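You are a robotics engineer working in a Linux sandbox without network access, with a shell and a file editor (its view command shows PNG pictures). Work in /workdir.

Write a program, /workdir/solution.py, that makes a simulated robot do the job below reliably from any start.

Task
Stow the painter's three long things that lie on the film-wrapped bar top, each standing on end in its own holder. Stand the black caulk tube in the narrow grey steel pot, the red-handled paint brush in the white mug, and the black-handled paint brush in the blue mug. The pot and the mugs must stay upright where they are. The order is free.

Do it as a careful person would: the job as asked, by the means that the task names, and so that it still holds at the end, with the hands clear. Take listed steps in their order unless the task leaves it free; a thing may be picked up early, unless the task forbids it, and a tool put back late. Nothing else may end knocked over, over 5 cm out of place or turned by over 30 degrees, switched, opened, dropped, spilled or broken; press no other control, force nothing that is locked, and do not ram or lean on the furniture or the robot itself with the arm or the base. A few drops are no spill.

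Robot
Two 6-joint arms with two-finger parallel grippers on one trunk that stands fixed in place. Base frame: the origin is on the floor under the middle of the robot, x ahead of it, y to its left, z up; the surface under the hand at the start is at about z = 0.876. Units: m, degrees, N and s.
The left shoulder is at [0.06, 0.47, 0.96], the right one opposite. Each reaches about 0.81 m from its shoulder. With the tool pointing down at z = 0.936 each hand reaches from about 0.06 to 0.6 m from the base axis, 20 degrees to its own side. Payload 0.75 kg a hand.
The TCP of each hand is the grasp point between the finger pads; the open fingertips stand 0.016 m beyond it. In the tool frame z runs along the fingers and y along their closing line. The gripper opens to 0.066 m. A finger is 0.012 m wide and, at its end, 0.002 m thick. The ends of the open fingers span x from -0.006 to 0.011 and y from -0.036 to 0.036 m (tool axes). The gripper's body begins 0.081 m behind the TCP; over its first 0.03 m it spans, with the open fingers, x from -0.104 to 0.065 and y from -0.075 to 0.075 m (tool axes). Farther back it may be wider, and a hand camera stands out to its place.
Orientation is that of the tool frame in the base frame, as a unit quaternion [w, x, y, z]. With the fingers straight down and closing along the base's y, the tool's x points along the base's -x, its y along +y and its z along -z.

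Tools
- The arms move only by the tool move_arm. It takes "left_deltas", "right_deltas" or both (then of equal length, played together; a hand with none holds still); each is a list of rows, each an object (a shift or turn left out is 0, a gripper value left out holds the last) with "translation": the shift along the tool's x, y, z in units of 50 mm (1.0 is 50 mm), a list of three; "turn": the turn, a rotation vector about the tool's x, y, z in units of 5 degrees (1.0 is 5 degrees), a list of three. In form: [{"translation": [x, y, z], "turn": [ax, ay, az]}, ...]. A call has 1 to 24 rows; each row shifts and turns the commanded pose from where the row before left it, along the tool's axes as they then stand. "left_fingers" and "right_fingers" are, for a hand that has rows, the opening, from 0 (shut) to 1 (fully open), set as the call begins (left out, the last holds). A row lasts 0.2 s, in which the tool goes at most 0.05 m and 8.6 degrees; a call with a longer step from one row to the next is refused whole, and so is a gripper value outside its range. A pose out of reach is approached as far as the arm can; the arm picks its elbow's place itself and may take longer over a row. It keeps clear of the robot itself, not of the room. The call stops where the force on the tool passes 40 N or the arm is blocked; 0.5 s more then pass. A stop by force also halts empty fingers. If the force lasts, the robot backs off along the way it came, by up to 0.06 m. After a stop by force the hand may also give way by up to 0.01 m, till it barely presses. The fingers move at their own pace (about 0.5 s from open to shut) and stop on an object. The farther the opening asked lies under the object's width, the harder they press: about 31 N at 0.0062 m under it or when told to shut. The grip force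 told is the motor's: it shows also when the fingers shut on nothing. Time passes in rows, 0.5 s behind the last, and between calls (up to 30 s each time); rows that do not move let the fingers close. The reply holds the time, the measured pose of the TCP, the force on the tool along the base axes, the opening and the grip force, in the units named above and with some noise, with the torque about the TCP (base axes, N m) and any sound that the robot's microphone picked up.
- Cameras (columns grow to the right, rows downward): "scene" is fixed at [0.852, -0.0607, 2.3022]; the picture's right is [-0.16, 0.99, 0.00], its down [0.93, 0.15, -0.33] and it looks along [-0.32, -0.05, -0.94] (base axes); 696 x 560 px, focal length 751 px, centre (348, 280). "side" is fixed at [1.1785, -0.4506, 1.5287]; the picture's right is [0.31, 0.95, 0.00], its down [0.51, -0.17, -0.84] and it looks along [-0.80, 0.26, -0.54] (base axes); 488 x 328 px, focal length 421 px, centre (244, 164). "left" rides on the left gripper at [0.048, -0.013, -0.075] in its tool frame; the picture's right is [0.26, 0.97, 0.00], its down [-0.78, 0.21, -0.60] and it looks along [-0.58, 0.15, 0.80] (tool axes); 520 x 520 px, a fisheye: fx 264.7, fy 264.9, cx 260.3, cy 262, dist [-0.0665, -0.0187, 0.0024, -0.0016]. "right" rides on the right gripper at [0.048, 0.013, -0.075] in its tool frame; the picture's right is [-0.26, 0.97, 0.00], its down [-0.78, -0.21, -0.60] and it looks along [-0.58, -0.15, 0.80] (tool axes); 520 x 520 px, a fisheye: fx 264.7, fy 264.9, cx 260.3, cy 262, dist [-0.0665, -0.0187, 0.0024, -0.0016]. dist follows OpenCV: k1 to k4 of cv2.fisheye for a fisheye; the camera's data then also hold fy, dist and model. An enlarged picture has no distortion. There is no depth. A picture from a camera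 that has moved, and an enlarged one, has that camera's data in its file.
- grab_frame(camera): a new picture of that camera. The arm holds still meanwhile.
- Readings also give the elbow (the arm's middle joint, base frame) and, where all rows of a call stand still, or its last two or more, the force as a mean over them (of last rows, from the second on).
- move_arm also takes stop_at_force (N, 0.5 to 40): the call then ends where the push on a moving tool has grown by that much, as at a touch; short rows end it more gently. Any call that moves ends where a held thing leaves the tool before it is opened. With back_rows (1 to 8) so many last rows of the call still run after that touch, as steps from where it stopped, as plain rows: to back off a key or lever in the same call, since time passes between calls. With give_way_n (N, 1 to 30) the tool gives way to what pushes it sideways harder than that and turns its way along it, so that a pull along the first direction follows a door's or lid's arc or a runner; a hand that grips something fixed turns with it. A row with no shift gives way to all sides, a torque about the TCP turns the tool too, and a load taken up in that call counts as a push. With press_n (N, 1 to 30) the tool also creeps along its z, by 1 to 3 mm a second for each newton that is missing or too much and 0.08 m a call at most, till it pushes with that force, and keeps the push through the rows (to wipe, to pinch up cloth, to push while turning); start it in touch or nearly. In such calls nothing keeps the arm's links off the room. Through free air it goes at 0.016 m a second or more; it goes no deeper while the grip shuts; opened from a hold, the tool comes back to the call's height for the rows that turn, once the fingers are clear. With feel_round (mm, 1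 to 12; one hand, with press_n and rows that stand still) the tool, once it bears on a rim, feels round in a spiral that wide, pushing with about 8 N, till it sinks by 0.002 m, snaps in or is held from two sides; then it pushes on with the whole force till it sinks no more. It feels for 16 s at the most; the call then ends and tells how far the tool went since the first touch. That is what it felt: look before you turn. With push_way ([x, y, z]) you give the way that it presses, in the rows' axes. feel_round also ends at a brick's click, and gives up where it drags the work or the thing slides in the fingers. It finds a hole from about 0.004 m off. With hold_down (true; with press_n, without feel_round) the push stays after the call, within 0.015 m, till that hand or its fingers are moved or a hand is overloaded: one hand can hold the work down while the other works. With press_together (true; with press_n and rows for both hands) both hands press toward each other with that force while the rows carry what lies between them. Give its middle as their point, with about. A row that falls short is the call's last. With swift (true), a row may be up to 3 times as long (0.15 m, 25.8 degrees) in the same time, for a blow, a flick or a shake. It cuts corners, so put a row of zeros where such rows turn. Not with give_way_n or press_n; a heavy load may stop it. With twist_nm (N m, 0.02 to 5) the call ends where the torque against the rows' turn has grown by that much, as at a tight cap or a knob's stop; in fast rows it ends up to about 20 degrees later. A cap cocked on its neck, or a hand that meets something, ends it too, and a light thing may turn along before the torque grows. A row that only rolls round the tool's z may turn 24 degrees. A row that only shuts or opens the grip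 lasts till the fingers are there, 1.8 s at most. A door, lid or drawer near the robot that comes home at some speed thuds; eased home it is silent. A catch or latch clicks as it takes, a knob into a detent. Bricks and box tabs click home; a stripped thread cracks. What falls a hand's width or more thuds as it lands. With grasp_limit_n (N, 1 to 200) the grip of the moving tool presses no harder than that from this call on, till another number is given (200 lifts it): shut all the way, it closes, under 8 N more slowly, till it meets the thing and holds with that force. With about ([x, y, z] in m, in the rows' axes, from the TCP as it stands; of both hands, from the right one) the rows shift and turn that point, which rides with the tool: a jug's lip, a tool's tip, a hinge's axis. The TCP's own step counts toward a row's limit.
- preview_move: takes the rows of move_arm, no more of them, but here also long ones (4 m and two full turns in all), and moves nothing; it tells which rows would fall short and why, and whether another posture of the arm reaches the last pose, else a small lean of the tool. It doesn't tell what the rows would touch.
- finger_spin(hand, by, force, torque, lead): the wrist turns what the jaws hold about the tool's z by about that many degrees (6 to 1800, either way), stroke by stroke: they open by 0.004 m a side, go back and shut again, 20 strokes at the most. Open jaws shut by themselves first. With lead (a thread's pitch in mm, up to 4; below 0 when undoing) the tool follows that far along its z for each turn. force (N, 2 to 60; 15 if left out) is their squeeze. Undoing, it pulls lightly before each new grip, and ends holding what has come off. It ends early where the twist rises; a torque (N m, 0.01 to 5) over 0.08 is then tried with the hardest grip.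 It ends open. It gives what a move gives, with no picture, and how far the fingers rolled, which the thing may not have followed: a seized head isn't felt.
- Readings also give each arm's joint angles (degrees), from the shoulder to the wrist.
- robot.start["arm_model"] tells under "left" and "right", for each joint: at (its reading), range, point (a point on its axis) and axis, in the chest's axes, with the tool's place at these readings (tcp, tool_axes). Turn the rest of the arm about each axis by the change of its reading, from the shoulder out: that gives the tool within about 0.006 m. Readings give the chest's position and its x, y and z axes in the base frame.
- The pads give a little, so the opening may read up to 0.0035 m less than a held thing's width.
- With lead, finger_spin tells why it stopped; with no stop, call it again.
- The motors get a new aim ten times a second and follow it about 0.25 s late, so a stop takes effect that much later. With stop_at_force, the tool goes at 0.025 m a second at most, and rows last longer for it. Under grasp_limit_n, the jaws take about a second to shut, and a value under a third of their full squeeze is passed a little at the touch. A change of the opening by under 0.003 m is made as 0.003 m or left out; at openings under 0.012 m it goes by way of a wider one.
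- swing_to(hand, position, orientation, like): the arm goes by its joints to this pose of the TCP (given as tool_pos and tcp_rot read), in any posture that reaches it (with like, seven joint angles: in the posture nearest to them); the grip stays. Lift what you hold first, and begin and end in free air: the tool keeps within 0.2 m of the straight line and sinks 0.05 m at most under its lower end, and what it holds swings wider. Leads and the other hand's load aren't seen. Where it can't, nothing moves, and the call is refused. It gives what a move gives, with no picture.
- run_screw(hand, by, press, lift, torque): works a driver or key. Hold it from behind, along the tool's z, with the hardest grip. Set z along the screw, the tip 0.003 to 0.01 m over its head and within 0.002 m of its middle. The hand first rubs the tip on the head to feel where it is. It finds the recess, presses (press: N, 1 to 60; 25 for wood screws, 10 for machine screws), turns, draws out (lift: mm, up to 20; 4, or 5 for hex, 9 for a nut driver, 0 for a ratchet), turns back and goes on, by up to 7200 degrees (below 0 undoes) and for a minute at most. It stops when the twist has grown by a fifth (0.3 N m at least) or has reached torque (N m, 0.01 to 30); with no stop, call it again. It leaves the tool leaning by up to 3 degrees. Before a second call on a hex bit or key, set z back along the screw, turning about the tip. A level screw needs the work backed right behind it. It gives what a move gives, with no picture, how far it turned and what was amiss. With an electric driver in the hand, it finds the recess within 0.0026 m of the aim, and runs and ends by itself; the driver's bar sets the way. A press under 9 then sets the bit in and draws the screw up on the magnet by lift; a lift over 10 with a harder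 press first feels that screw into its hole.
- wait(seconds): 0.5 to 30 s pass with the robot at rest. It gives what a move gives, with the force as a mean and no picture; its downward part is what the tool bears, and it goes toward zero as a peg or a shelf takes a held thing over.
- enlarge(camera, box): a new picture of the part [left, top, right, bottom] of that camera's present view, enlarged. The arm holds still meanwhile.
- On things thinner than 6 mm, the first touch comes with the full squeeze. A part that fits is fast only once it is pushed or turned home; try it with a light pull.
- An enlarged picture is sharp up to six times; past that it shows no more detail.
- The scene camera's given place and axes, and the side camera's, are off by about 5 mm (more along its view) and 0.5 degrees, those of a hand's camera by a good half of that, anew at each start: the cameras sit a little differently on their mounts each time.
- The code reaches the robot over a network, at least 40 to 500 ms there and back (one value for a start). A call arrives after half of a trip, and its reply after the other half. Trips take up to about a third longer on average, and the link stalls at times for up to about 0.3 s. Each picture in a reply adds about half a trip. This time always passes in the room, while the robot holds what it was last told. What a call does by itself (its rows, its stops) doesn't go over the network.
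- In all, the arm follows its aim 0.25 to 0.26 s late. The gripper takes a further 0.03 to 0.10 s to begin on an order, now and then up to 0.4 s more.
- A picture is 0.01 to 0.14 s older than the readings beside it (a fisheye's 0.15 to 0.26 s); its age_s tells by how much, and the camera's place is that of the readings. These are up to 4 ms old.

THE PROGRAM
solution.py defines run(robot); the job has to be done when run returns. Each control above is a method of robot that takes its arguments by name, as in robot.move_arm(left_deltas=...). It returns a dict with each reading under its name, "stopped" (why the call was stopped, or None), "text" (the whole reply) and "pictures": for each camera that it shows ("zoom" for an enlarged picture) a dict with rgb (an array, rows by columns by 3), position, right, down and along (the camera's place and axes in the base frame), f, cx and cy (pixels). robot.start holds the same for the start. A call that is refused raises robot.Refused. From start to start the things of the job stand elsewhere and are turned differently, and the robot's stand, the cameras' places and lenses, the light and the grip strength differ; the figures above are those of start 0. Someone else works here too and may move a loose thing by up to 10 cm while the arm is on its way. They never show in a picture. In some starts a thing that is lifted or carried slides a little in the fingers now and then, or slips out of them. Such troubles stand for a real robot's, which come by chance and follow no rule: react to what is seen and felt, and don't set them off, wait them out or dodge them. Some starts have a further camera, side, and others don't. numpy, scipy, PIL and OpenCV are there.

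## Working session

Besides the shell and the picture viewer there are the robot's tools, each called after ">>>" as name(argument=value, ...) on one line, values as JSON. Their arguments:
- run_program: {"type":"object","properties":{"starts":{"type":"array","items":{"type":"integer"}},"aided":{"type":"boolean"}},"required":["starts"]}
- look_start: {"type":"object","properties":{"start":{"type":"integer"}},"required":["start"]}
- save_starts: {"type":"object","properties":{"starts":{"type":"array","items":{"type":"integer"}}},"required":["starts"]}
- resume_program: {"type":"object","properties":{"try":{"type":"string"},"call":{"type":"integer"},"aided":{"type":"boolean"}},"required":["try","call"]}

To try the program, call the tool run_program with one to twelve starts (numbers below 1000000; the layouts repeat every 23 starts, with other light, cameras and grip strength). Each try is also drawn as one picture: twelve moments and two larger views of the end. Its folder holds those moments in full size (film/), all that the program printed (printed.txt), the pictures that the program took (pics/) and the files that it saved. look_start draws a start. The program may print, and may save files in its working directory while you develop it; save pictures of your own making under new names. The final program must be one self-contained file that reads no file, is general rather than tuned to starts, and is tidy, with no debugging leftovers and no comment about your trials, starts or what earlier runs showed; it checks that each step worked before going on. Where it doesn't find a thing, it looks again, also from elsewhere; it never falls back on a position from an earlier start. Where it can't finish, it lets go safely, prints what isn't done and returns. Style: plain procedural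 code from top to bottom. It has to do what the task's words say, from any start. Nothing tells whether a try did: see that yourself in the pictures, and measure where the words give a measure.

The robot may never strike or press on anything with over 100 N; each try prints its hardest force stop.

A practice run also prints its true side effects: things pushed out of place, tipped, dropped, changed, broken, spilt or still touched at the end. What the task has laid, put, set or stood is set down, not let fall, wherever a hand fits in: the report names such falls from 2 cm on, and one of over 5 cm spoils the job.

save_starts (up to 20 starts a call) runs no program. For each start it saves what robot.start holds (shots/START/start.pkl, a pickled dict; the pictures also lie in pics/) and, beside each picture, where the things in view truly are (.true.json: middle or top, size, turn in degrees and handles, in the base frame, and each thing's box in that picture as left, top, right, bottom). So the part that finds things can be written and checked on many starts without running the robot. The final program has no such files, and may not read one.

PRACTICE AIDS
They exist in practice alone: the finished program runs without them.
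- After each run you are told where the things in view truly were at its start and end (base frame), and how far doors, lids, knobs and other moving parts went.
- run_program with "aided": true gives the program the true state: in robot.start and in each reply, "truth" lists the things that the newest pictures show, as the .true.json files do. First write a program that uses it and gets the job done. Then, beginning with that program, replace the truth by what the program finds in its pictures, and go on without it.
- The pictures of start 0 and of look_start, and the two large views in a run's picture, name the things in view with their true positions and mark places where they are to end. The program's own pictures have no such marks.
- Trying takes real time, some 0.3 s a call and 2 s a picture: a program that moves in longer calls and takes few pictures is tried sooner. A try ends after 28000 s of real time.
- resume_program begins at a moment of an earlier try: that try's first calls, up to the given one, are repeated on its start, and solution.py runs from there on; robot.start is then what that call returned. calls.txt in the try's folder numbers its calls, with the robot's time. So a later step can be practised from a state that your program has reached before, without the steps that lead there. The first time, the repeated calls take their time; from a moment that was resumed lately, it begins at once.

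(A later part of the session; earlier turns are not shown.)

```bash
cd /workdir/work; ls; wc -l main.py harness.py; sed -n 1,330p main.py
```

```text
a.png
b.png
c.png
common.py
cr.py
e1.py
e2.py
e3.py
e4.py
e5.py
e6.py
e7.py
e8.py
e9.py
ed1.py
ed2.py
ed3.py
ed4.py
edlib.py
exp_com.py
exp_zoom.py
fr.py
ft1.py
h1.py
h10.py
h2.py
h3.py
h4.py
h5.py
h6.py
h7.py
h8.py
h9.py
harness.py
hb1.py
hb2.py
kin.py
lag.py
lg.py
m0.png
m1.png
m1.py
m2.png
m3.png
main.py
main_v1.py
main_v2.py
main_v3.py
main_v4.py
main_v5.py
main_v6.py
mk_near.py
montage.py
mugref.pkl
mugs.pkl
mugset.py
mv.py
mv2.py
mv3.py
mv4.py
mv5.py
mv6.py
mv7.py
near.pkl
neg.pkl
nr1.py
o1.txt
o2.txt
ov.py
p0.txt
p1.txt
pots.pkl
potset.py
pr.sh
pv.py
pv2.py
q1.py
q2.py
q3.py
q4.py
rel.py
rel2.py
sb.py
sb2.py
sb3.py
sb4.py
seats.pkl
sim1.py
slip_test.py
ss.py
st.py
stand.pkl
t1.py
t10.py
t11.py
t12.py
t13.py
t2.py
t3.py
t4.py
t5.py
t6.py
t7.py
t7a.txt
t7b.txt
t8.py
t9.py
test1.py
test2.py
tile.py
tr1.py
tr2.py
vis.py
wb1.py
wb2.py
wb3.py
wb4.py
z1.py
zv.py
 1296 main.py
   79 harness.py
 1375 total
"""Stand the caulk tube and the two paint brushes on end in their holders.

The scene camera finds things and holders. A thing is gripped across its middle with the hand's
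camera on the side of its upper end, so that, once it is upright, that camera looks down along
it into the holder. Gripping and inserting are steered by that camera.

Poses are 4 x 4 matrices. A thing's own frame has its origin at the end it will stand on, z along
its length, y across its width and x through its thickness. Lengths are in metres.
"""
import itertools
from types import SimpleNamespace

import cv2
import numpy as np
from scipy.spatial.transform import Rotation

EX, EY, EZ = np.eye(3)
CIRCLE = np.array([[np.cos(a), np.sin(a), 0] for a in np.radians(np.arange(0, 360, 22.5))])
inv = np.linalg.inv

# ---------------------------------------------------------------- the job

TOP = 0.876
KINDS = ('blue', 'white', 'pot', 'tube', 'red', 'black')
HOME = {'tube': 'pot', 'black': 'blue', 'red': 'white'}
NAME = {'tube': 'caulk tube', 'black': 'black-handled brush', 'red': 'red-handled brush',
        'pot': 'steel pot', 'blue': 'blue mug', 'white': 'white mug'}
LENGTH = {'tube': 0.280, 'black': 0.222, 'red': 0.222, 'pot': 0.100, 'blue': 0.095, 'white': 0.095, 'broom': 0.45}
RADIUS = {'tube': 0.0235, 'black': 0.019, 'red': 0.019, 'pot': 0.030, 'blue': 0.039, 'white': 0.039, 'broom': 0.014}
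BORE = {'pot': 0.0273, 'blue': 0.0355, 'white': 0.0355}
FLOOR = {'pot': 0.004, 'blue': 0.007, 'white': 0.007}
# Where along a thing the fingers go (the tube's point of balance, a brush's ferrule), and how far beyond
# the TCP its axis then lies.
GRIP_AT = {'tube': 0.118, 'black': 0.149, 'red': 0.149}
GRIP_DEPTH = {'tube': 0.001, 'black': 0.012, 'red': 0.012}
# The point on its axis by which a thing is placed: grip point, rim, or lower end of the broom's grip.
KEY = {**GRIP_AT, **{holder: LENGTH[holder] for holder in BORE}, 'broom': 0.1}
# The middle of the tube's yellow ring, and the end of its barrel.
RING, SHOULDER = 0.183, 0.215
# Each body as cylinders along its z axis: from, to, radius, offset along x.
BRUSH = ((0, 0.125, 0.012, 0), (0.125, 0.222, 0.02, 0))
MUG = ((0, 0.095, 0.039, 0), (0.015, 0.085, 0.024, 0.052))
BODY = {'tube': ((0, SHOULDER, 0.024, 0), (SHOULDER, 0.28, 0.007, 0)), 'black': BRUSH, 'red': BRUSH,
        'pot': ((0, 0.1, 0.03, 0),), 'blue': MUG, 'white': MUG, 'broom': ((-0.01, 0.5, 0.025, 0),)}
# A brush handle's corners: place along it, half width, half thickness.
HANDLE = np.array([[0, 0.0065, 0.005], [0.061, 0.0115, 0.0065], [0.109, 0.0083, 0.0065], [0.135, 0.018, 0.007]])

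# ---------------------------------------------------------------- the robot

SIDE = {'left': -1, 'right': 1}
UPPER_ARM, FOREARM, WRIST, ELBOW_OFFSET = 0.3059, 0.300, 0.1997, np.radians(11.31)
# Joint ranges used; the wrist stays bent one way, clear of its singular straight posture.
LOW = np.radians([-100, -50, 18, -173, 14, -173])
HIGH = np.radians([100, 69, 165, 173, 125, 173])
# Balls (x, y, z, radius in the tool frame) that cover half of the open hand.
HALF_HAND = np.array([[0.002, 0.036, 0.008, 0.008], [0.004, 0.042, -0.02, 0.014], [0.008, 0.047, -0.052, 0.024],
                      [0, 0.055, -0.093, 0.03], [0, 0.02, -0.093, 0.033], [0.053, 0.013, -0.083, 0.013]])
HAND = np.vstack([HALF_HAND, HALF_HAND * [1, -1, 1, 1],
                  [[-0.078, 0, -0.107, 0.034], [0, 0, -0.14, 0.035], [0, 0, -0.2, 0.042]]])
# Corners of a finger (y from its pad) and of the rail, which hide part of the hand camera's view.
FINGER = np.array([[-0.004, 0, 0.017], [0.008, 0, 0.017], [0.008, 0.004, 0.017], [-0.016, 0, -0.075],
                   [0.024, 0, -0.055], [0.032, 0.015, -0.05], [0.032, 0.025, -0.055], [-0.016, 0.03, -0.075]])
RAIL = np.array(list(itertools.product((-0.03, 0.01), (-0.08, 0.08), (-0.074, -0.085))))

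# Tilts of the grip (degrees), height of the first look at a thing, height of its foot over the rim
# before it goes in, and how far the hand draws back after letting go.
TILTS, LOOK, HOVER, BACK_OFF = (-5, 5, 15, 25), 0.11, 0.04, 0.11
# On the way in: the foot's height over the rim at each look, and how closely it keeps to the middle till then.
STAGES = {'tube': ((0.03, 0.002), (0.012, 0.0012), (-0.015, 0.0012), (-0.05, 0.002)),
          'black': ((0.02, 0.004), (-0.03, 0.004)), 'red': ((0.02, 0.004), (-0.03, 0.004))}
# The upward force that is more than the joints' friction accounts for.
TOUCH = 12
STILL = {'translation': [0, 0, 0]}


class Setback(Exception):
    """A step did not work out."""


# ---------------------------------------------------------------- poses

def unit(v):
    return v / np.maximum(np.linalg.norm(v, axis=-1, keepdims=True), 1e-12)


def frame(axes=np.eye(3), origin=(0, 0, 0)):
    T = np.zeros(np.broadcast_shapes(np.shape(axes)[:-2], np.shape(origin)[:-1]) + (4, 4))
    T[..., :3, :3], T[..., :3, 3], T[..., 3, 3] = axes, origin, 1
    return T


def shift(vector):
    return frame(origin=vector)


def turn(vector, about=np.zeros(3)):
    R = Rotation.from_rotvec(vector).as_matrix()
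    return frame(R, about - R @ about)


def place(T, points):
    return points @ T[:3, :3].T + T[:3, 3]


def spin(axis, angles):
    """Rotation matrices about one axis, for an array of angles."""
    K, angles = np.cross(np.eye(3), axis), np.asarray(angles)[..., None, None]
    return np.eye(3) + np.sin(angles) * K + (1 - np.cos(angles)) * (K @ K)


def difference(a, b):
    """The shift and the rotation vector from pose a to pose b, in the axes of a."""
    step = inv(a) @ b
    return step[:3, 3], Rotation.from_matrix(step[:3, :3]).as_rotvec()


def turn_between(a, b):
    """The rotation vector that takes direction a to direction b."""
    axis = np.cross(a, b)
    return unit(axis) * np.arctan2(np.linalg.norm(axis), a @ b)


def key_point(kind, pose):
    return place(pose, KEY[kind] * EZ)


def level(kind, standing):
    """The height of the key point of a thing that stands or lies on the crumpled film."""
    return TOP + (0.003 + KEY[kind] if standing else 0.027 if kind == 'tube' else 0.016)


def posed(kind, point, axis, face=EZ):
    """The pose with the key point at point, z along axis and x toward face."""
    y = unit(np.cross(axis, face))
    return frame(np.stack([np.cross(y, axis), y, axis], -1), point - KEY[kind] * axis)


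def upright(pose):
    return pose[2, 2] > 0.5


def facing(kind, pose, face):
    """The same thing with x toward face; one that lies is taken to lie level."""
    return posed(kind, key_point(kind, pose), unit(pose[:3, 2] * [1, 1, upright(pose)]), face)


def heading(angle):
    return np.array([np.cos(angle), np.sin(angle), 0])


# ---------------------------------------------------------------- seeing

# The usual shares of red, green and blue in the gripper and in the bar top.
GRIPPER_TINT, WOOD_TINT = (1.06, 1.015, 0.925), (1.175, 1.015, 0.81)
# The colour step expected across an edge, as weights on (brightness, redness, blueness).
DARK, PALE, GREY, RED = (-1.6, -1.0, 1.8), (1.0, -1.0, 2.6), (0, -2.0, 4.5), (0, 2.2, 0)
BRIGHTER, DARKER, YELLOWER, LESS_YELLOW = (2.2, 0, 0), (-2.2, 0, 0), (0.6, 0, -1.2), (-0.6, 0, 1.2)
DULL, YELLOW, SHEEN, ANY = (-1.0, -1.5, 3.0), (1.5, 0, -1.2), (7, 0, 0), (0, 0, 0)
# Lowest and highest (brightness, redness, blueness) of a colour, and the stretches of each thing that have it.
COLOUR = {'dark': ((0, -1, -0.25), (0.85, 0.2, 0.3)), 'pale': ((0.75, -1, -0.19), (2, 0.15, 0.2)),
          'red': ((0, 0.3, -2), (2, 2, 0)), 'yellow': ((0.5, -1, -2), (2, 0.35, -0.36)),
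          'brown': ((0.5, 0, -0.6), (1.7, 0.35, -0.2)), 'blue': ((0, -2, 0.17), (2, 0.1, 3)),
          'grey': ((0, -1, -0.19), (1.3, 0.15, 0.2)), 'lit': ((0.6, -1, -2), (2, 0.35, -0.05)),
          'steel': ((0.25, -1, -0.32), (2, 0.15, 0.2)), 'tan': ((0.15, 0.08, -0.6), (1.7, 0.35, -0.2)),
          'dim': ((0, -2, -2), (0.62, 2, 2))}
STRETCHES = {'tube': ((0.02, 0.17, 'dark'), (0.181, 0.185, 'yellow'), (0.203, 0.213, 'pale')),
             'black': ((0.02, 0.12, 'grey'), (0.14, 0.16, 'pale'), (0.175, 0.215, 'brown')),
             'red': ((0.02, 0.12, 'red'), (0.14, 0.16, 'pale'), (0.175, 0.215, 'brown')),
             'broom': ((0.01, 0.09, 'grey'), (0.11, 0.25, 'lit'))}
# What becomes of a brush's colours once it is upright and turned from the light.
SHADED = {'pale': 'steel', 'brown': 'tan'}
# The likeness from which on a thing counts as found.
SURE = 0.52
# How far from a rough or a close guess edges are sought, round by round.
COARSE, FINE = (0.012, 0.008, 0.005, 0.003, 0.002), (0.003, 0.002, 0.001)


import os
NEAR=float(os.environ.get('NEAR',0.3)); TEST=eval(os.environ.get('TEST',"{'red':RED,'black':DULL}"))
def project(view, points):
    d = points - view['position']
    x, y, z = d @ view['right'], d @ view['down'], d @ view['along']
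    if 'dist' in view:
        r = np.maximum(np.hypot(x, y), 1e-9)
        angle = np.minimum(np.arctan2(r, z), 1.4)
        scale = angle * np.polyval(np.append(view['dist'][::-1], 1), angle ** 2) / r
    else:
        scale = 1 / np.maximum(z, 0.005)
    return np.stack([view['cx'] - 0.5 + view['f'] * x * scale,
                     view['cy'] - 0.5 + view.get('fy', view['f']) * y * scale], -1)


def sample(image, pixels):
    pixels = pixels.astype(np.float32)
    return cv2.remap(image, pixels[..., 0], pixels[..., 1], cv2.INTER_LINEAR)


def prepare(picture, gains=1):
    """Add colour features (brightness relative to the wood) and a map of the usable pixels."""
    rgb = cv2.GaussianBlur(np.minimum(picture['rgb'] * gains, 255).astype(np.float32), (0, 0), 0.7)
    light = rgb.mean(-1)
    red = (rgb[..., 0] - rgb[..., 1]) / (light + 15)
    blue = (rgb[..., 2] - (rgb[..., 0] + rgb[..., 1]) / 2) / (light + 15)
    wood = (blue < -0.15) & (blue > -0.5)
    usual = np.median(light[wood]) if wood.mean() > 0.02 else 120
    clear = np.ones(light.shape, np.float32)
    if 'dist' in picture:
        v, u = np.indices(light.shape)
        clear[np.hypot(u - picture['cx'], v - picture['cy']) > 0.48 * len(light)] = 0
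    features = np.dstack([np.minimum(light / usual, 1.8), red, blue]).astype(np.float32)
    return dict(picture, features=features, clear=clear)


def hiding(view, corners, margin=2):
    """The view without the part that a convex body with these corners covers."""
    clear, middle, t = view['clear'].copy(), corners.mean(0), np.linspace(0, 1, 7)[:, None]
    pairs = np.array(list(itertools.combinations(corners, 2)))
    a, b = pairs[:, :1], pairs[:, 1:]
    fans = np.concatenate([middle + t * (a - middle), a + t * (b - a), b + t * (middle - b)], 1)
    covered = np.zeros(clear.shape, np.uint8)
    for fan in np.rint(np.clip(project(view, fans), -9000, 9000)).astype(np.int32):
        cv2.fillPoly(covered, [fan], 1)
    clear[cv2.dilate(covered, np.ones((2 * margin + 1,) * 2, np.uint8)) > 0] = 0
    return dict(view, clear=clear)


def hiding_thing(view, kind, pose):
    """The view without the part that this thing covers."""
    if kind in ('red', 'black'):
        parts = [(0, 0.125, 0.007, 0.012), (0.125, LENGTH[kind], 0.008, 0.019)]
    else:
        parts = [(0, SHOULDER if kind == 'tube' else LENGTH[kind], RADIUS[kind], RADIUS[kind])]
    for z0, z1, half_x, half_y in parts:
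        corners = np.vstack([CIRCLE * [half_x, half_y, 0] + z * EZ for z in (z0, z1)])
        view = hiding(view, place(pose, corners))
    return view


def straight(a, b, outward, step, count):
    t = (np.arange(count)[:, None] + 0.5) / count
    return [(np.array(a) * (1 - t) + np.array(b) * t, unit(np.subtract(b, a)), outward, step)]


def flanks(eye, z0, z1, r0, r1, step, count):
    """The two outlines of a cone about the z axis."""
    half = np.arccos(min((r0 + r1) / 2 / max(np.hypot(*eye[:2]), 1e-6), 1))
    sides = [heading(np.arctan2(eye[1], eye[0]) + a) for a in (-half, half)]
    return [straight(r0 * n + z0 * EZ, r1 * n + z1 * EZ, n, step, count)[0] for n in sides]


def arc(eye, z, r, near, outward, step, count):
    """The near or far part of a circle about the z axis; outward is (radial, axial)."""
    half = np.arccos(min(r / max(np.hypot(*eye[:2]), 1e-6), 1))
    spread = np.linspace(-0.85, 0.85, count)
    angles = np.arctan2(eye[1], eye[0]) + (spread * half if near else np.pi + spread * (np.pi - half))
    n = np.array([heading(a) for a in angles])
    return [(r * n + z * EZ, np.cross(EZ, n), outward[0] * n + outward[1] * EZ, step)]


def end_on(kind, eye):
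    """Whether this is the tube, seen so steeply from its nozzle's end that only its pale shoulder stands out."""
    return kind == 'tube' and eye[2] - SHOULDER > 2 * np.hypot(*eye[:2])


def on_floor(kind, eye, points):
    """Which of these points on a holder's floor are seen through its mouth, by an eye near enough to tell."""
    crossing = points + (eye - points) * (LENGTH[kind] - FLOOR[kind]) / (eye[2] - FLOOR[kind])
    return (np.hypot(*crossing[:, :2].T) < BORE[kind] - 0.003) & (eye[2] < 0.45)


def outline(kind, eye, standing):
    """A thing's edges seen from eye, in its own frame: points, tangents, outward ways, colour steps."""
    r, length = RADIUS[kind], LENGTH[kind]
    if kind in BORE:
        wall, bore = PALE if kind == 'white' else GREY, BORE[kind]
        # From right above, the outer wall is hidden, and a mug's rounded lip shows no inner edge.
        beside = np.hypot(*eye[:2]) > r + 0.012
        parts = arc(eye, length, r, False, (1, 1), wall, 16 if beside or kind == 'pot' else 28)
        if beside or kind == 'pot':
            parts += arc(eye, length, bore, beside, (-1, 0), BRIGHTER, 16)
        if beside:
            parts += arc(eye, 0.002, r, True, (1, -1), wall, 8) + flanks(eye, 0.01, length, r, r, wall, 6)
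        if kind == 'pot':
            parts += arc(eye, length, bore, False, (-1, 0), BRIGHTER, 12)
        floor, step = (bore, SHEEN) if kind == 'pot' else (bore - 0.002, DARKER)
        points, tangents, outward, _ = arc(eye, FLOOR[kind], floor, False, (1, 0), step, 16)[0]
        seen = on_floor(kind, eye, points)
        parts += [(points[seen], tangents[seen], outward[seen], step)]
    elif end_on(kind, eye):
        parts = arc(eye, SHOULDER, r, False, (1, 1), PALE, 18) + arc(eye, 0.2008, r, True, (1, -1), PALE, 12)
    elif kind == 'tube':
        parts = flanks(eye, 0.012, 0.176, r, r, DARK, 14) + flanks(eye, 0.225, 0.277, 0.0068, 0.0032, PALE, 3)
        parts += arc(eye, 0.001, r, eye[2] > 0, (1, -1), PALE, 9)
        for z, step in ((0.0098, BRIGHTER), (0.1797, LESS_YELLOW), (0.1862, YELLOWER), (0.2008, DARKER)):
            parts += arc(eye, z, r, True, (0, 1), step, 7)
    elif kind == 'broom':
        parts = flanks(eye, 0.005, 0.095, r, r, DULL, 10) + flanks(eye, 0.11, 0.25, 0.0115, 0.0115, YELLOW, 8)
        parts += arc(eye, 0, r, eye[2] > 0, (1, -1), DULL, 5) + arc(eye, 0.1, r, True, (0, 1), DARKER, 5)
    else:
        # An upright brush is seen against the room, and its steel shows no colour of its own.
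        handle, face, parts = RED if kind == 'red' else DULL, np.sign(eye[0]), []
        if not standing and eye[0] < NEAR: handle = TEST[kind]
        for side in (-1, 1):
            x = -face if side * eye[1] > 0.015 else face
            corners = [(x * (thick - 0.001), side * wide, z) for z, wide, thick in HANDLE]
            for a, b, count in zip(corners, corners[1:], (6, 5, 3)):
                parts += straight(a, b, side * EY, handle, count)
            parts += straight((x * 0.007, side * 0.0187, 0.138), (x * 0.007, side * 0.0187, 0.164), side * EY,
                              ANY if standing else PALE, 5)
            if standing:
                parts += straight((x * 0.006, side * 0.018, 0.168), (x * 0.005, side * 0.019, 0.22), side * EY, ANY, 7)
        x = -face if eye[2] < 0 else face
        parts += straight((x * 0.004, -0.005, 0), (x * 0.004, 0.005, 0), -EZ, handle, 3)
        parts += straight((face * 0.008, -0.016, 0.166), (face * 0.008, 0.016, 0.166), EZ, GREY, 5)
        parts += straight((face * 0.0075, -0.015, 0.135), (face * 0.0075, 0.015, 0.135), EZ,
                          RED if kind == 'red' else DARKER, 5)
        if standing:
            x = -face if eye[2] > length else face
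            parts += straight((x * 0.005, -0.017, length), (x * 0.005, 0.017, length), EZ, ANY, 7)
    return [np.vstack([np.broadcast_to(part[i], part[0].shape) for part in parts]) for i in range(4)]


def drawn(view, kind, pose, mapping):
    """The outline through a mapping to a plane: own points, mapped points, their normals, colour steps."""
    points, tangents, outward, steps = outline(kind, place(inv(pose), view['position']), upright(pose))
    at, ahead, aside = (mapping(place(pose, points + 1e-4 * d)) for d in (0, tangents, outward))
    normals = unit((ahead - at)[:, ::-1] * [1, -1])
    return points, at, normals * np.sign(((aside - at) * normals).sum(-1, keepdims=True)), steps
```

```bash
cd /workdir/work; sed -n 330,760p main.py
```

```text
def trace(view, kind, pose, span):
    """For each usable outline point, the best edge in the picture within span across it."""
    points, at, normals, steps = drawn(view, kind, pose, lambda X: project(view, X))
    scale = view['f'] / np.linalg.norm(place(pose, points) - view['position'], axis=-1)
    pitch = np.maximum(span * scale, 2.0) / 10
    t = np.arange(-10, 11)
    line = at[:, None] + (pitch[:, None] * t)[..., None] * normals[:, None]
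    gap = (np.maximum(1.5, 2 * pitch)[:, None] * normals)[:, None]
    change = sample(view['features'], line - gap) - sample(view['features'], line + gap)
    contrast = np.where(steps.any(-1)[:, None], (change * steps[:, None]).sum(-1), np.abs(change) @ (1.5, 1.5, 2))
    usable = sample(view['clear'], line - gap) * sample(view['clear'], line + gap) > 0.99
    contrast = np.maximum(contrast, 0) * usable
    best = (np.tanh(contrast) * np.exp(-0.5 * (t / 9) ** 2)).argmax(1)
    peak = contrast * (np.abs(t - t[best, None]) <= np.maximum(3, 2 / pitch)[:, None])
    mass = np.maximum(peak - 0.6 * peak.max(1, keepdims=True), 0) + 1e-9
    offset = (mass * t).sum(1) / mass.sum(1) * pitch
    return {'points': points, 'found': at + offset[:, None] * normals, 'normals': normals, 'scale': scale,
            'offset': offset, 'usable': usable[:, 10], 'strength': np.minimum(peak.max(1), 1) * usable[:, 10]}


def has_colour(view, points, colour):
    """For rows of points: 1 where the picture has this colour, 0 where it has not, NaN where it is hidden."""
    pixels = project(view, points)
    values, (low, high) = sample(view['features'], pixels), COLOUR[colour]
    return np.where(sample(view['clear'], pixels) > 0.99, ((values > low) & (values < high)).all(-1), np.nan)


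def colour_share(view, points, colour):
    """The share of the visible points that have this colour, or None if none is visible."""
    hits = has_colour(view, points[None], colour) if len(points) else np.nan
    return np.nanmean(hits) if np.isfinite(hits).any() else None


def edge_match(view, kind, pose):
    """From 0 to 1: how well the picture's edges agree with this thing at this pose."""
    edge = trace(view, kind, pose, 0.002)
    hits = edge['strength'] * np.exp(-0.5 * (edge['offset'] / np.hypot(1.2, 0.0008 * edge['scale'])) ** 2)
    return hits.sum() / max(edge['usable'].sum(), 0.4 * len(hits))


def likeness(view, kind, pose):
    """From 0 to 1: how well the picture's edges and colours agree with this thing at this pose."""
    score, eye = edge_match(view, kind, pose), place(inv(pose), view['position'])
    if kind in BORE:
        score *= np.exp(-(np.hypot(*pose[:2, 2]) / 0.48) ** 2)
        if kind == 'pot':
            grey = colour_share(view, place(pose, 0.016 * CIRCLE + LENGTH[kind] * EZ), 'grey')
            return score * (1 if grey is None else 0.6 + 0.4 * min(grey / 0.7, 1))
        shell = np.array([r * heading(a) + z * EZ for r, z in ((0.039, 0.03), (0.039, 0.07), (0.055, 0.08))
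                          for a in np.radians(np.arange(0, 360, 6))])
        bluish = (colour_share(view, place(pose, shell), 'blue') or 0) > 0.015
        floor = np.vstack([0.015 * CIRCLE, 0.028 * CIRCLE]) + FLOOR[kind] * EZ
        dim = colour_share(view, place(pose, floor[on_floor(kind, eye, floor)]), 'dim')
        return score * (1 if bluish == (kind == 'blue') else 0.6) * (1 if dim is None else 0.6 + 0.4 * dim)
    if end_on(kind, eye):
        return score ** 2 * (colour_share(view, place(pose, 0.016 * CIRCLE + SHOULDER * EZ), 'pale') or 0)
    face = np.sign(eye[0]) * 0.007 * EX if kind in ('red', 'black') else RADIUS[kind] * unit(eye * [1, 1, 0])
    for z0, z1, colour in STRETCHES[kind]:
        points = np.array([face + z * EZ + aside * np.cross(EZ, unit(face))
                           for z in np.linspace(z0, z1, 8) for aside in (-0.004, 0, 0.004)])
        colour = SHADED.get(colour, colour) if kind != 'tube' and upright(pose) else colour
        # At a grazing angle a glossy surface shows the room instead of its own colour.
        share = colour_share(view, place(pose, points[unit(eye - points) @ unit(face) > 0.35]), colour)
        score *= 0.85 if share is None else 0.5 + 0.5 * min(share / 0.7, 1)
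    if kind == 'black':
        score *= 1 - (colour_share(view, place(pose, np.outer(np.linspace(0.02, 0.12, 10), EZ)), 'red') or 0)
    return score


def fit(views, kind, guess, freedom, spans, judge=likeness):
    """Pull a pose onto the pictures' edges. freedom: how far it may shift and turn along its own axes."""
    def moved(x):
        x = x * freedom
        return guess @ shift(x[:3]) @ turn(x[3:], KEY[kind] * EZ)

    def misfit(x):
        pose = moved(x)
        at = np.vstack([project(view, place(pose, edge['points'])) for view, edge in zip(views, edges)])
        return ((at - found) * normals).sum(-1) / np.hypot(1.0, span * scale / 4)

    x = np.zeros(6)
    for span in spans:
        edges = [trace(view, kind, moved(x), span) for view in views]
        found, normals, scale, strength = (np.concatenate([edge[key] for edge in edges])
                                           for key in ('found', 'normals', 'scale', 'strength'))
        for _ in range(3):
            r = misfit(x)
            J = np.stack([(misfit(x + 1e-3 * e) - r) / 1e-3 for e in np.eye(6)], -1)
            weight = strength ** 2 / (1 + r * r)
            x = x - np.linalg.solve(J.T * weight @ J + np.eye(6), J.T @ (weight * r) + x)
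    return np.mean([judge(view, kind, moved(x)) for view in views]), moved(x)


def slide(view, kind, centre, half, poses, count, cell=0.004):
    """Slide the poses over a level window about centre. Returns the best places as (score, pose)."""
    n, pad, eye = np.ceil(np.array(half) / cell).astype(int), int(0.2 / cell), view['position']
    gx, gy = np.meshgrid(*[np.arange(-k - pad, k + pad + 1) * cell for k in n], indexing='ij')
    pixels = project(view, centre + np.stack([gx, gy, 0 * gx], -1))
    blur = 0.35 * cell * view['f'] / np.linalg.norm(centre - eye)
    plan = sample(cv2.GaussianBlur(view['features'], (0, 0), blur), pixels)
    plan[sample(view['clear'], pixels) < 0.99] = np.nan

    def onto_plan(X):
        return (eye + (X - eye) * (centre[2] - eye[2]) / np.minimum(X[:, 2:] - eye[2], -0.01) - centre)[:, :2] / cell

    def window(at):
        i, j = np.clip(np.rint(at).astype(int) + pad, 0, 2 * pad)
        return plan[i:i + 2 * n[0] + 1, j:j + 2 * n[1] + 1]

    scores = []
    for pose in poses:
        _, at, normals, steps = drawn(view, kind, pose, onto_plan)
        contrast = np.array([(window(a - 0.9 * d) - window(a + 0.9 * d)) @ step
                             for a, d, step in zip(at, normals, steps.astype(np.float32))])
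        seen = np.maximum(np.isfinite(contrast).sum(0), 0.6 * len(at))
        scores.append(np.nansum(np.clip(contrast, -0.5, 1), 0) / seen)
    scores, found = np.array(scores), []
    for _ in range(count):
        k, i, j = np.unravel_index(scores.argmax(), scores.shape)
        found.append((scores[k, i, j], shift([(i - n[0]) * cell, (j - n[1]) * cell, 0]) @ poses[k]))
        scores[:, max(i - 3, 0):i + 4, max(j - 3, 0):j + 4] = -1
    return found


def best_fit(views, kind, guesses, freedom, spans=COARSE, judge=likeness):
    fits = [fit(views, kind, guess, np.array(freedom), spans, judge) for guess in guesses]
    return max(fits, key=lambda result: result[0])


def find_lying(view, kind, centre, half, angles, leeway):
    """A lying thing within a window. leeway: how well its height is known."""
    poses = [posed(kind, centre, heading(a)) for a in angles]
    guesses = [pose for _, pose in slide(view, kind, centre, half, poses, 8)]
    return best_fit([view], kind, guesses, (leeway, 0.02, 0.02, 0.1, 0.08, 8 * leeway))


def find_upright(view, kind, centres, half, leeway):
    """An upright thing whose key point lies within a window about one of the centres."""
    found = [hit for centre in centres
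             for hit in slide(view, kind, centre, (half, half), [posed(kind, centre, EZ, EX)], 2, 0.003)]
    guesses = [pose for _, pose in sorted(found, key=lambda hit: -hit[0])[:5]]
    freedom = (0.02, 0.02, leeway, 5 * leeway, 5 * leeway, 0)
    score, pose = best_fit([view], kind, guesses, freedom)
    rim = key_point(kind, pose)
    tilted = [turn(tilt * heading(a), rim) @ posed(kind, rim, EZ, EX)
              for tilt in np.arange(0.06, 18 * leeway, 0.06) for a in np.arange(0, 6.2, 0.06 / tilt)]
    fits = [fit([view], kind, guess, np.array(freedom), COARSE[1:]) for guess in [pose] + tilted]
    # A hidden edge counts like a chance one here, so that a tilt gains nothing by hiding a faint edge.
    return max(fits, key=lambda result: (result[0] - 0.2) * trace(view, kind, result[1], 0.002)['usable'].mean())


def with_handle(view, kind, pose):
    """A mug's pose, spun so that x points at its handle. A handle not seen is taken to be behind the mug."""
    view = hiding_thing(view, kind, pose)
    bow = np.array([[0.052 + 0.015 * np.cos(a), 0, 0.05 + 0.027 * np.sin(a)] for a in np.linspace(-2, 2, 15)])
    spun = [pose @ turn(a * EZ) for a in np.radians(np.arange(0, 360, 6))]
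    shares = np.array([colour_share(view, place(p, bow), 'blue' if kind == 'blue' else 'pale') or 0 for p in spun])
    shares = sum(np.roll(shares, k) for k in (-1, 0, 1)) / 3
    behind = [p[:3, 0] @ unit(p[:3, 3] - view['position']) for p in spun]
    return spun[np.argmax(shares if shares.max() > 0.35 else behind)]


def find_ring(view, poses):
    """Of these poses of the tube next to the camera, the one whose ring covers the yellow best: score and pose."""
    bow = RADIUS['tube'] * np.array([heading(a) for a in np.linspace(-0.8, 0.8, 13)])
    yellow = [np.nansum(has_colour(view, carried(poses, bow + (RING + z) * EZ), 'yellow'), -1) / len(bow)
              for z in (-0.0024, 0.0024, -0.0041, 0.0041, -0.007, 0.007)]
    scores = (yellow[0] + yellow[1] - sum(yellow[2:]) / 2) / 2
    return scores.max(), poses[scores.argmax()]


def find_foot(view, pose):
    """Swing the tube about its ring till its foot lies on a thin bright line: score and pose."""
    swings = np.radians([(a, b, 0) for a in np.arange(-3, 3.1, 0.25) for b in np.arange(-18, 18, 0.08)])
    poses = pose @ shift(RING * EZ) @ frame(Rotation.from_rotvec(swings).as_matrix()) @ shift(-RING * EZ)
    bow = arc(place(inv(pose), view['position']), 0, RADIUS['tube'], True, (0, 0), None, 25)[0][0]
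    line, inside, outside = (sample(view['features'], project(view, carried(poses, bow + z * EZ)))
                             for z in (0.005, 0.017, -0.007))
    ridge = (line - np.maximum(inside, outside))[..., 0].clip(0, 0.25).mean(-1) / 0.25
    return ridge.max(), poses[ridge.argmax()]


def find_standing(view, kind, pose, face):
    """A thing that leans on the rim of its holder, which stands at pose. face: where its x pointed when let go."""
    holder, guesses = HOME[kind], []
    reach, leans = (0.003, [2]) if kind == 'tube' else (BORE[holder] - 0.008, np.arange(6, 56, 7))
    for a, lean in itertools.product(np.radians(np.arange(0, 360, 20)), np.radians(leans)):
        axis = np.cos(lean) * EZ + np.sin(lean) * heading(a)
        inside = min((LENGTH[holder] - FLOOR[holder]) / np.cos(lean), 2 * reach / np.sin(lean))
        key = LENGTH[holder] * EZ + reach * heading(a) + (KEY[kind] - inside) * axis
        guesses += [pose @ posed(kind, key, axis, toward) for toward in (face, heading(a))]
    mouth = place(pose, BORE[holder] * CIRCLE + LENGTH[holder] * EZ)
    clear = hiding_thing(view, holder, pose)['clear'] + view['clear'] - hiding(view, mouth, 0)['clear']
    return best_fit([dict(view, clear=clear)], kind, guesses, (0.005, 0.005, 0.004, 0.05, 0.05, 0.3))


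def find_broom(view):
    """The broom whose handle leans in over the far edge of the bar."""
    guesses = []
    for y in (-0.4, 0, 0.4):
        centre = np.array([0.68, y, TOP + 0.1])
        poses = [posed('broom', centre, unit(heading(a) - 1.15 * EZ)) for a in np.radians(np.arange(-90, 91, 5))]
        guesses += [pose for _, pose in slide(view, 'broom', centre, (0.2, 0.2), poses, 2)]
    return best_fit([view], 'broom', guesses, (0.015, 0.015, 0.015, 0.1, 0.1, 0))


# ---------------------------------------------------------------- the arms

def shoulder(hand):
    return np.array([0.06, -0.47 * SIDE[hand], 0.96])


def forward(hand, q):
    """The tool's poses and the elbow's places for an array of joint angles."""
    base = spin(EZ, SIDE[hand] * q[..., 0])
    elbow = shoulder(hand) + UPPER_ARM * (base @ spin(EY, q[..., 1] + ELBOW_OFFSET))[..., 2]
    fore = base @ spin(EY, q[..., 1] + q[..., 2])
    R = fore @ spin(EZ, SIDE[hand] * q[..., 3]) @ spin(EY, q[..., 4]) @ spin(EZ, SIDE[hand] * q[..., 5])
    return frame(R, elbow + FOREARM * fore[..., 2] + WRIST * R[..., 2]), elbow


def inverse(hand, T):
    """The joint angles for an array of tool poses. A pose out of reach gives a straight elbow."""
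    w = T[..., :3, 3] - WRIST * T[..., :3, 2] - shoulder(hand)
    d = np.clip(np.linalg.norm(w, axis=-1), 0.05, UPPER_ARM + FOREARM - 1e-6)
    swing, pitch = np.arctan2(w[..., 1], w[..., 0]), np.arctan2(np.hypot(w[..., 0], w[..., 1]), w[..., 2])
    upper = pitch - np.arccos((UPPER_ARM ** 2 + d * d - FOREARM ** 2) / (2 * UPPER_ARM * d)) - ELBOW_OFFSET
    fore = pitch + np.arccos((FOREARM ** 2 + d * d - UPPER_ARM ** 2) / (2 * FOREARM * d))
    M = np.swapaxes(spin(EZ, swing) @ spin(EY, fore), -1, -2) @ T[..., :3, :3]
    return np.stack([SIDE[hand] * swing, upper, fore - upper, SIDE[hand] * np.arctan2(M[..., 1, 2], M[..., 0, 2]),
                     np.arccos(np.clip(M[..., 2, 2], -1, 1)), SIDE[hand] * np.arctan2(M[..., 2, 1], -M[..., 2, 0])], -1)


def slack(q):
    """How far each joint is from its limits. The wrist bends less with the gripper's motor on the inside."""
    room = np.minimum(q - LOW, HIGH - q)
    room[..., 4] = np.minimum(room[..., 4], HIGH[4] - 0.45 * np.maximum(-np.cos(q[..., 5]), 0) - q[..., 4])
    return room


def tool_pose(job, hand):
    w, x, y, z = job.now[hand + '_tcp_rot']
    return frame(Rotation.from_quat([x, y, z, w]).as_matrix(), job.now[hand + '_tool_pos'])


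def held_pose(job, hand):
    return tool_pose(job, hand) @ inv(job.grip)


def wrist_point(job, hand):
    return place(tool_pose(job, hand), -WRIST * EZ)


def joint_angles(job, hand):
    return np.radians(np.delete(job.now[hand + '_joint angles'], 2))


def links(job, hand):
    """The arm as it stands, as cylinders: start, end, radius."""
    tool, elbow = forward(hand, joint_angles(job, hand))
    wrist, tip, motor, camera = place(tool, np.array([[0, 0, -WRIST], [0, 0, 0.02], [-0.115, 0, -0.1], [0.07, 0, -0.1]]))
    return [(shoulder(hand), elbow, 0.05), (elbow, wrist, 0.045), (wrist, tip, 0.045), (motor, camera, 0.04),
            (*place(tool, np.array([[0, -0.08, -0.085], [0, 0.08, -0.085]])), 0.035)]


# ---------------------------------------------------------------- planning

def obstacles(job, hand, but=()):
    """What the hand has to keep clear of, as cylinders: start, end, radius."""
    found = [(place(pose, x * EX + z0 * EZ), place(pose, x * EX + z1 * EZ), radius)
             for kind, pose in job.poses.items() if kind not in but for z0, z1, radius, x in BODY[kind]]
    for kind in job.missing & {'black', 'red'} & set(job.poses):
        if at_home(job, kind, job.poses[kind]):
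            # Not having been seen, it may lean any way in its mug.
            rim = key_point(HOME[kind], job.poses[HOME[kind]])
            found.append((rim + 0.04 * EZ, rim + 0.13 * EZ, 0.08))
    for other in SIDE:
        found.append((shoulder(other) - 0.15 * EZ, shoulder(other) + 0.03 * EZ, 0.075))
        if other != hand:
            found += [(a, b, radius + 0.02) for a, b, radius in links(job, other)]
    return found


def load_balls(kind, grip):
    """Balls in the tool frame that cover a held thing."""
    return np.array([[*place(inv(grip), z * EZ), radius] for z0, z1, radius, _ in BODY[kind]
                     for z in np.linspace(z0 + radius / 2, z1 - radius / 2, int((z1 - z0) / 0.03) + 1)])


def carried(tools, balls):
    return balls[:, :3] @ np.swapaxes(tools[..., :3, :3], -1, -2) + tools[..., None, :3, 3]


def clearance(centres, radii, cylinders):
    """The least gap between the balls and the cylinders."""
    least = np.full(centres.shape[:-1], 1.0)
    for a, b, radius in cylinders:
        d, length = centres - a, np.linalg.norm(b - a)
        along = d @ (b - a) / length
        out = np.sqrt(np.maximum(np.einsum('...i,...i', d, d) - along ** 2, 0)) - radius
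        beyond = np.abs(along - length / 2) - length / 2
        gap = np.hypot(np.maximum(out, 0), np.maximum(beyond, 0)) + np.minimum(np.maximum(out, beyond), 0)
        least = np.minimum(least, gap)
    return (least - radii).min(-1)


def straying(job, centres, radii):
    """How far the balls reach into unknown room: past the outermost things on the bar, or behind the arms."""
    ys = [key_point(kind, pose)[1] for kind, pose in job.poses.items()] or [0]
    past = np.maximum(min(ys) - 0.04 - centres[..., 1], centres[..., 1] - max(ys) - 0.07) + radii
    return np.maximum(np.minimum(past, centres[..., 0] + radii - 0.45), radii - centres[..., 0]).clip(0).max(-1)


def hazard(job, hand, q, cylinders, load=None):
    """For an array of postures: a cost for strain and closeness, the least gap and the least joint slack."""
    tools, elbow = forward(hand, q)
    balls = HAND if load is None else np.vstack([HAND, load])
    wrist = tools[..., :3, 3] - WRIST * tools[..., :3, 2]
    centres = np.concatenate([carried(tools, balls), np.stack([elbow, (elbow + wrist) / 2], -2)], -2)
    radii = np.append(balls[:, 3], (0.045, 0.04))
    gap = clearance(centres[..., :-2, :], radii[:-2], cylinders)
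    gap = np.minimum(gap, clearance(centres[..., -1:, :], radii[-1:], cylinders))
    gap = np.minimum(gap, (centres[..., 2] - radii).min(-1) - TOP + 0.02 * (load is None))
    room = slack(q)
    strain = np.exp(-np.maximum(room / np.radians([5, 4, 6, 6, 7, 6]), -3)).sum(-1)
    strain += 0.4 * np.exp((np.radians(45) - q[..., 2]) / np.radians(14))
    cost = strain + 3 * np.exp(-np.maximum(gap, -0.04) / 0.013) + (straying(job, centres, radii) / 0.02) ** 2
    return cost, gap, room.min(-1)


def sequence_cost(job, hand, tools, cylinders):
    """The cost of sequences of tool poses (second last array axes) that straight moves will join."""
    q = inverse(hand, tools)
    cost, gap, room = hazard(job, hand, q, cylinders)
    jump = np.abs(np.diff(q, axis=-2)).max((-1, -2))
    return np.where((room.min(-1) > 0) & (gap.min(-1) > 0) & (jump < 1), cost.mean(-1) + jump ** 2, np.inf)


def grip_for(kind, tilt):
    """The tool's pose in the thing's frame, with the fingers tilted toward its foot."""
    return frame(np.stack([EZ, EY, -EX], -1), GRIP_AT[kind] * EZ) @ turn(-tilt * EY) @ shift(-GRIP_DEPTH[kind] * EZ)


def raised(hand, tool, height):
    """The tool's pose that much higher, leaning away from the shoulder where the reach calls for it."""
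    tool = shift(height * EZ) @ tool
    axis = unit(np.cross(tool[:3, 3] - shoulder(hand), EZ))
    leaning = np.array([turn(axis * lean, tool[:3, 3]) @ tool for lean in np.radians(np.arange(0, 36, 3))])
    return leaning[np.argmax(np.minimum(inverse(hand, leaning)[:, 2], np.radians(36)))]


def approach(hand, pose, grip, distance):
    """The tool's pose at a distance from the grip: over a lying thing, or beside one that stands."""
    return pose @ grip @ shift(-distance * EZ) if upright(pose) else raised(hand, pose @ grip, distance)


def pick_cost(job, hand, kind, pose, grip):
    tools = np.array([approach(hand, pose, grip, distance) for distance in (LOOK, LOOK / 2, 0)])
    leaned = np.linalg.norm(difference(tools[-1], pose @ grip)[1])
    return sequence_cost(job, hand, tools, obstacles(job, hand, [kind])) + 8 * leaned


def seat_for(kind, azimuth, lean):
    """The thing's pose in its holder's frame: the hand comes from azimuth, and the thing leans toward it."""
    face = heading(azimuth)
    axis = np.cos(lean) * EZ + np.sin(lean) * face
    return posed(kind, FLOOR[HOME[kind]] * EZ - 0.044 * np.tan(lean) * face + KEY[kind] * axis, axis, face)


def peek(hand, kind):
    """The tool's step aside that lets its camera see the holder past a thick thing."""
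    return shift(np.array([0, 0.065 * SIDE[hand], -0.02]) * (kind == 'tube'))


def best_seat(job, hand, kind, grip):
    """The cheapest way to stand a thing, gripped like this, in its holder: cost and seat.

    A brush is set down leaning, if possible away from the hand, so that it comes to rest on that side.
    """
    holder = HOME[kind]
    ways = list(itertools.product(np.radians(np.arange(0, 360, 4)), np.radians([0] if kind == 'tube' else [-11, 11])))
    seats = np.array([seat_for(kind, *way) for way in ways])
    seated = shift(job.poses[holder][:3, 3]) @ seats @ grip
    over = shift((LENGTH[holder] + HOVER) * EZ) @ seated
    tools = np.stack([over @ peek(hand, kind), over, shift(0.06 * EZ) @ seated, seated, seated @ shift(-BACK_OFF * EZ)], 1)
    cost = sequence_cost(job, hand, tools, obstacles(job, hand, [kind, holder]))
    cost += 0.3 * (seated[:, 2, 2] > -0.05) + 2.5 * (np.array(ways)[:, 1] > 0)
    return cost.min(), seats[cost.argmin()]


def best_grip(job, kind, pose):
    """The cheapest way to take a thing at pose to its holder, or else to take it at all.

    Returns the cost, the hand, the grip and the side of the thing that the hand comes from.
    """
    options, faces = [], CIRCLE if upright(pose) else [EZ]
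    for hand, tilt in itertools.product(SIDE, TILTS):
        grip = grip_for(kind, np.radians(tilt))
        costs = [pick_cost(job, hand, kind, facing(kind, pose, face), grip) for face in faces]
        cost = min(costs) + ((tilt - 15) / 20) ** 2
        if np.isfinite(cost):
            cost += min(best_seat(job, hand, kind, grip)[0], 50)
        options.append((cost, hand, grip, faces[np.argmin(costs)]))
    return min(options, key=lambda option: option[0])


def free_spots(job, hand, kind):
    """Lying poses for a thing that are clear of the others and within the part of the bar known to be there."""
    known = cv2.convexHull(np.array(job.ground, np.float32))
    cylinders, balls = obstacles(job, hand, [kind]), load_balls(kind, np.eye(4))
    spots = np.array([posed(kind, np.array([x, y, level(kind, False)]), heading(a)) for x in np.arange(0.33, 0.7, 0.04)
                      for y in np.arange(-0.48, 0.5, 0.04) for a in np.radians(np.arange(0, 360, 30))])
    spots = spots[clearance(carried(spots, balls), balls[:, 3], cylinders) > 0.015]
    return [spot for spot in spots if all(cv2.pointPolygonTest(known, end[:2].tolist(), True) > 0.01
                                          for end in place(spot, np.outer([0, 0.21], EZ)))]


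def route(job, hand, goal):
    """Tool poses along a smooth curve of the joints that keeps clear of everything."""
    start, end = joint_angles(job, hand), inverse(hand, goal)
    cylinders, rng = obstacles(job, hand, [job.held]), np.random.default_rng(0)
    load = load_balls(job.held, job.grip) if job.held else None
    _, gaps, rooms = hazard(job, hand, np.array([start, end]), cylinders, load)
    least_gap, least_room = min(0.02, gaps.min() - 0.002), min(0, rooms[0])

    def curves(bends, count):
        t = (1 - np.cos(np.linspace(0, np.pi, count)[:, None])) / 2
        return start + t * (end - start) + sum(4 * t ** (k + 1) * (1 - t) ** (3 - k) * bends[:, None, k] for k in range(3))

    def costs(bends):
```

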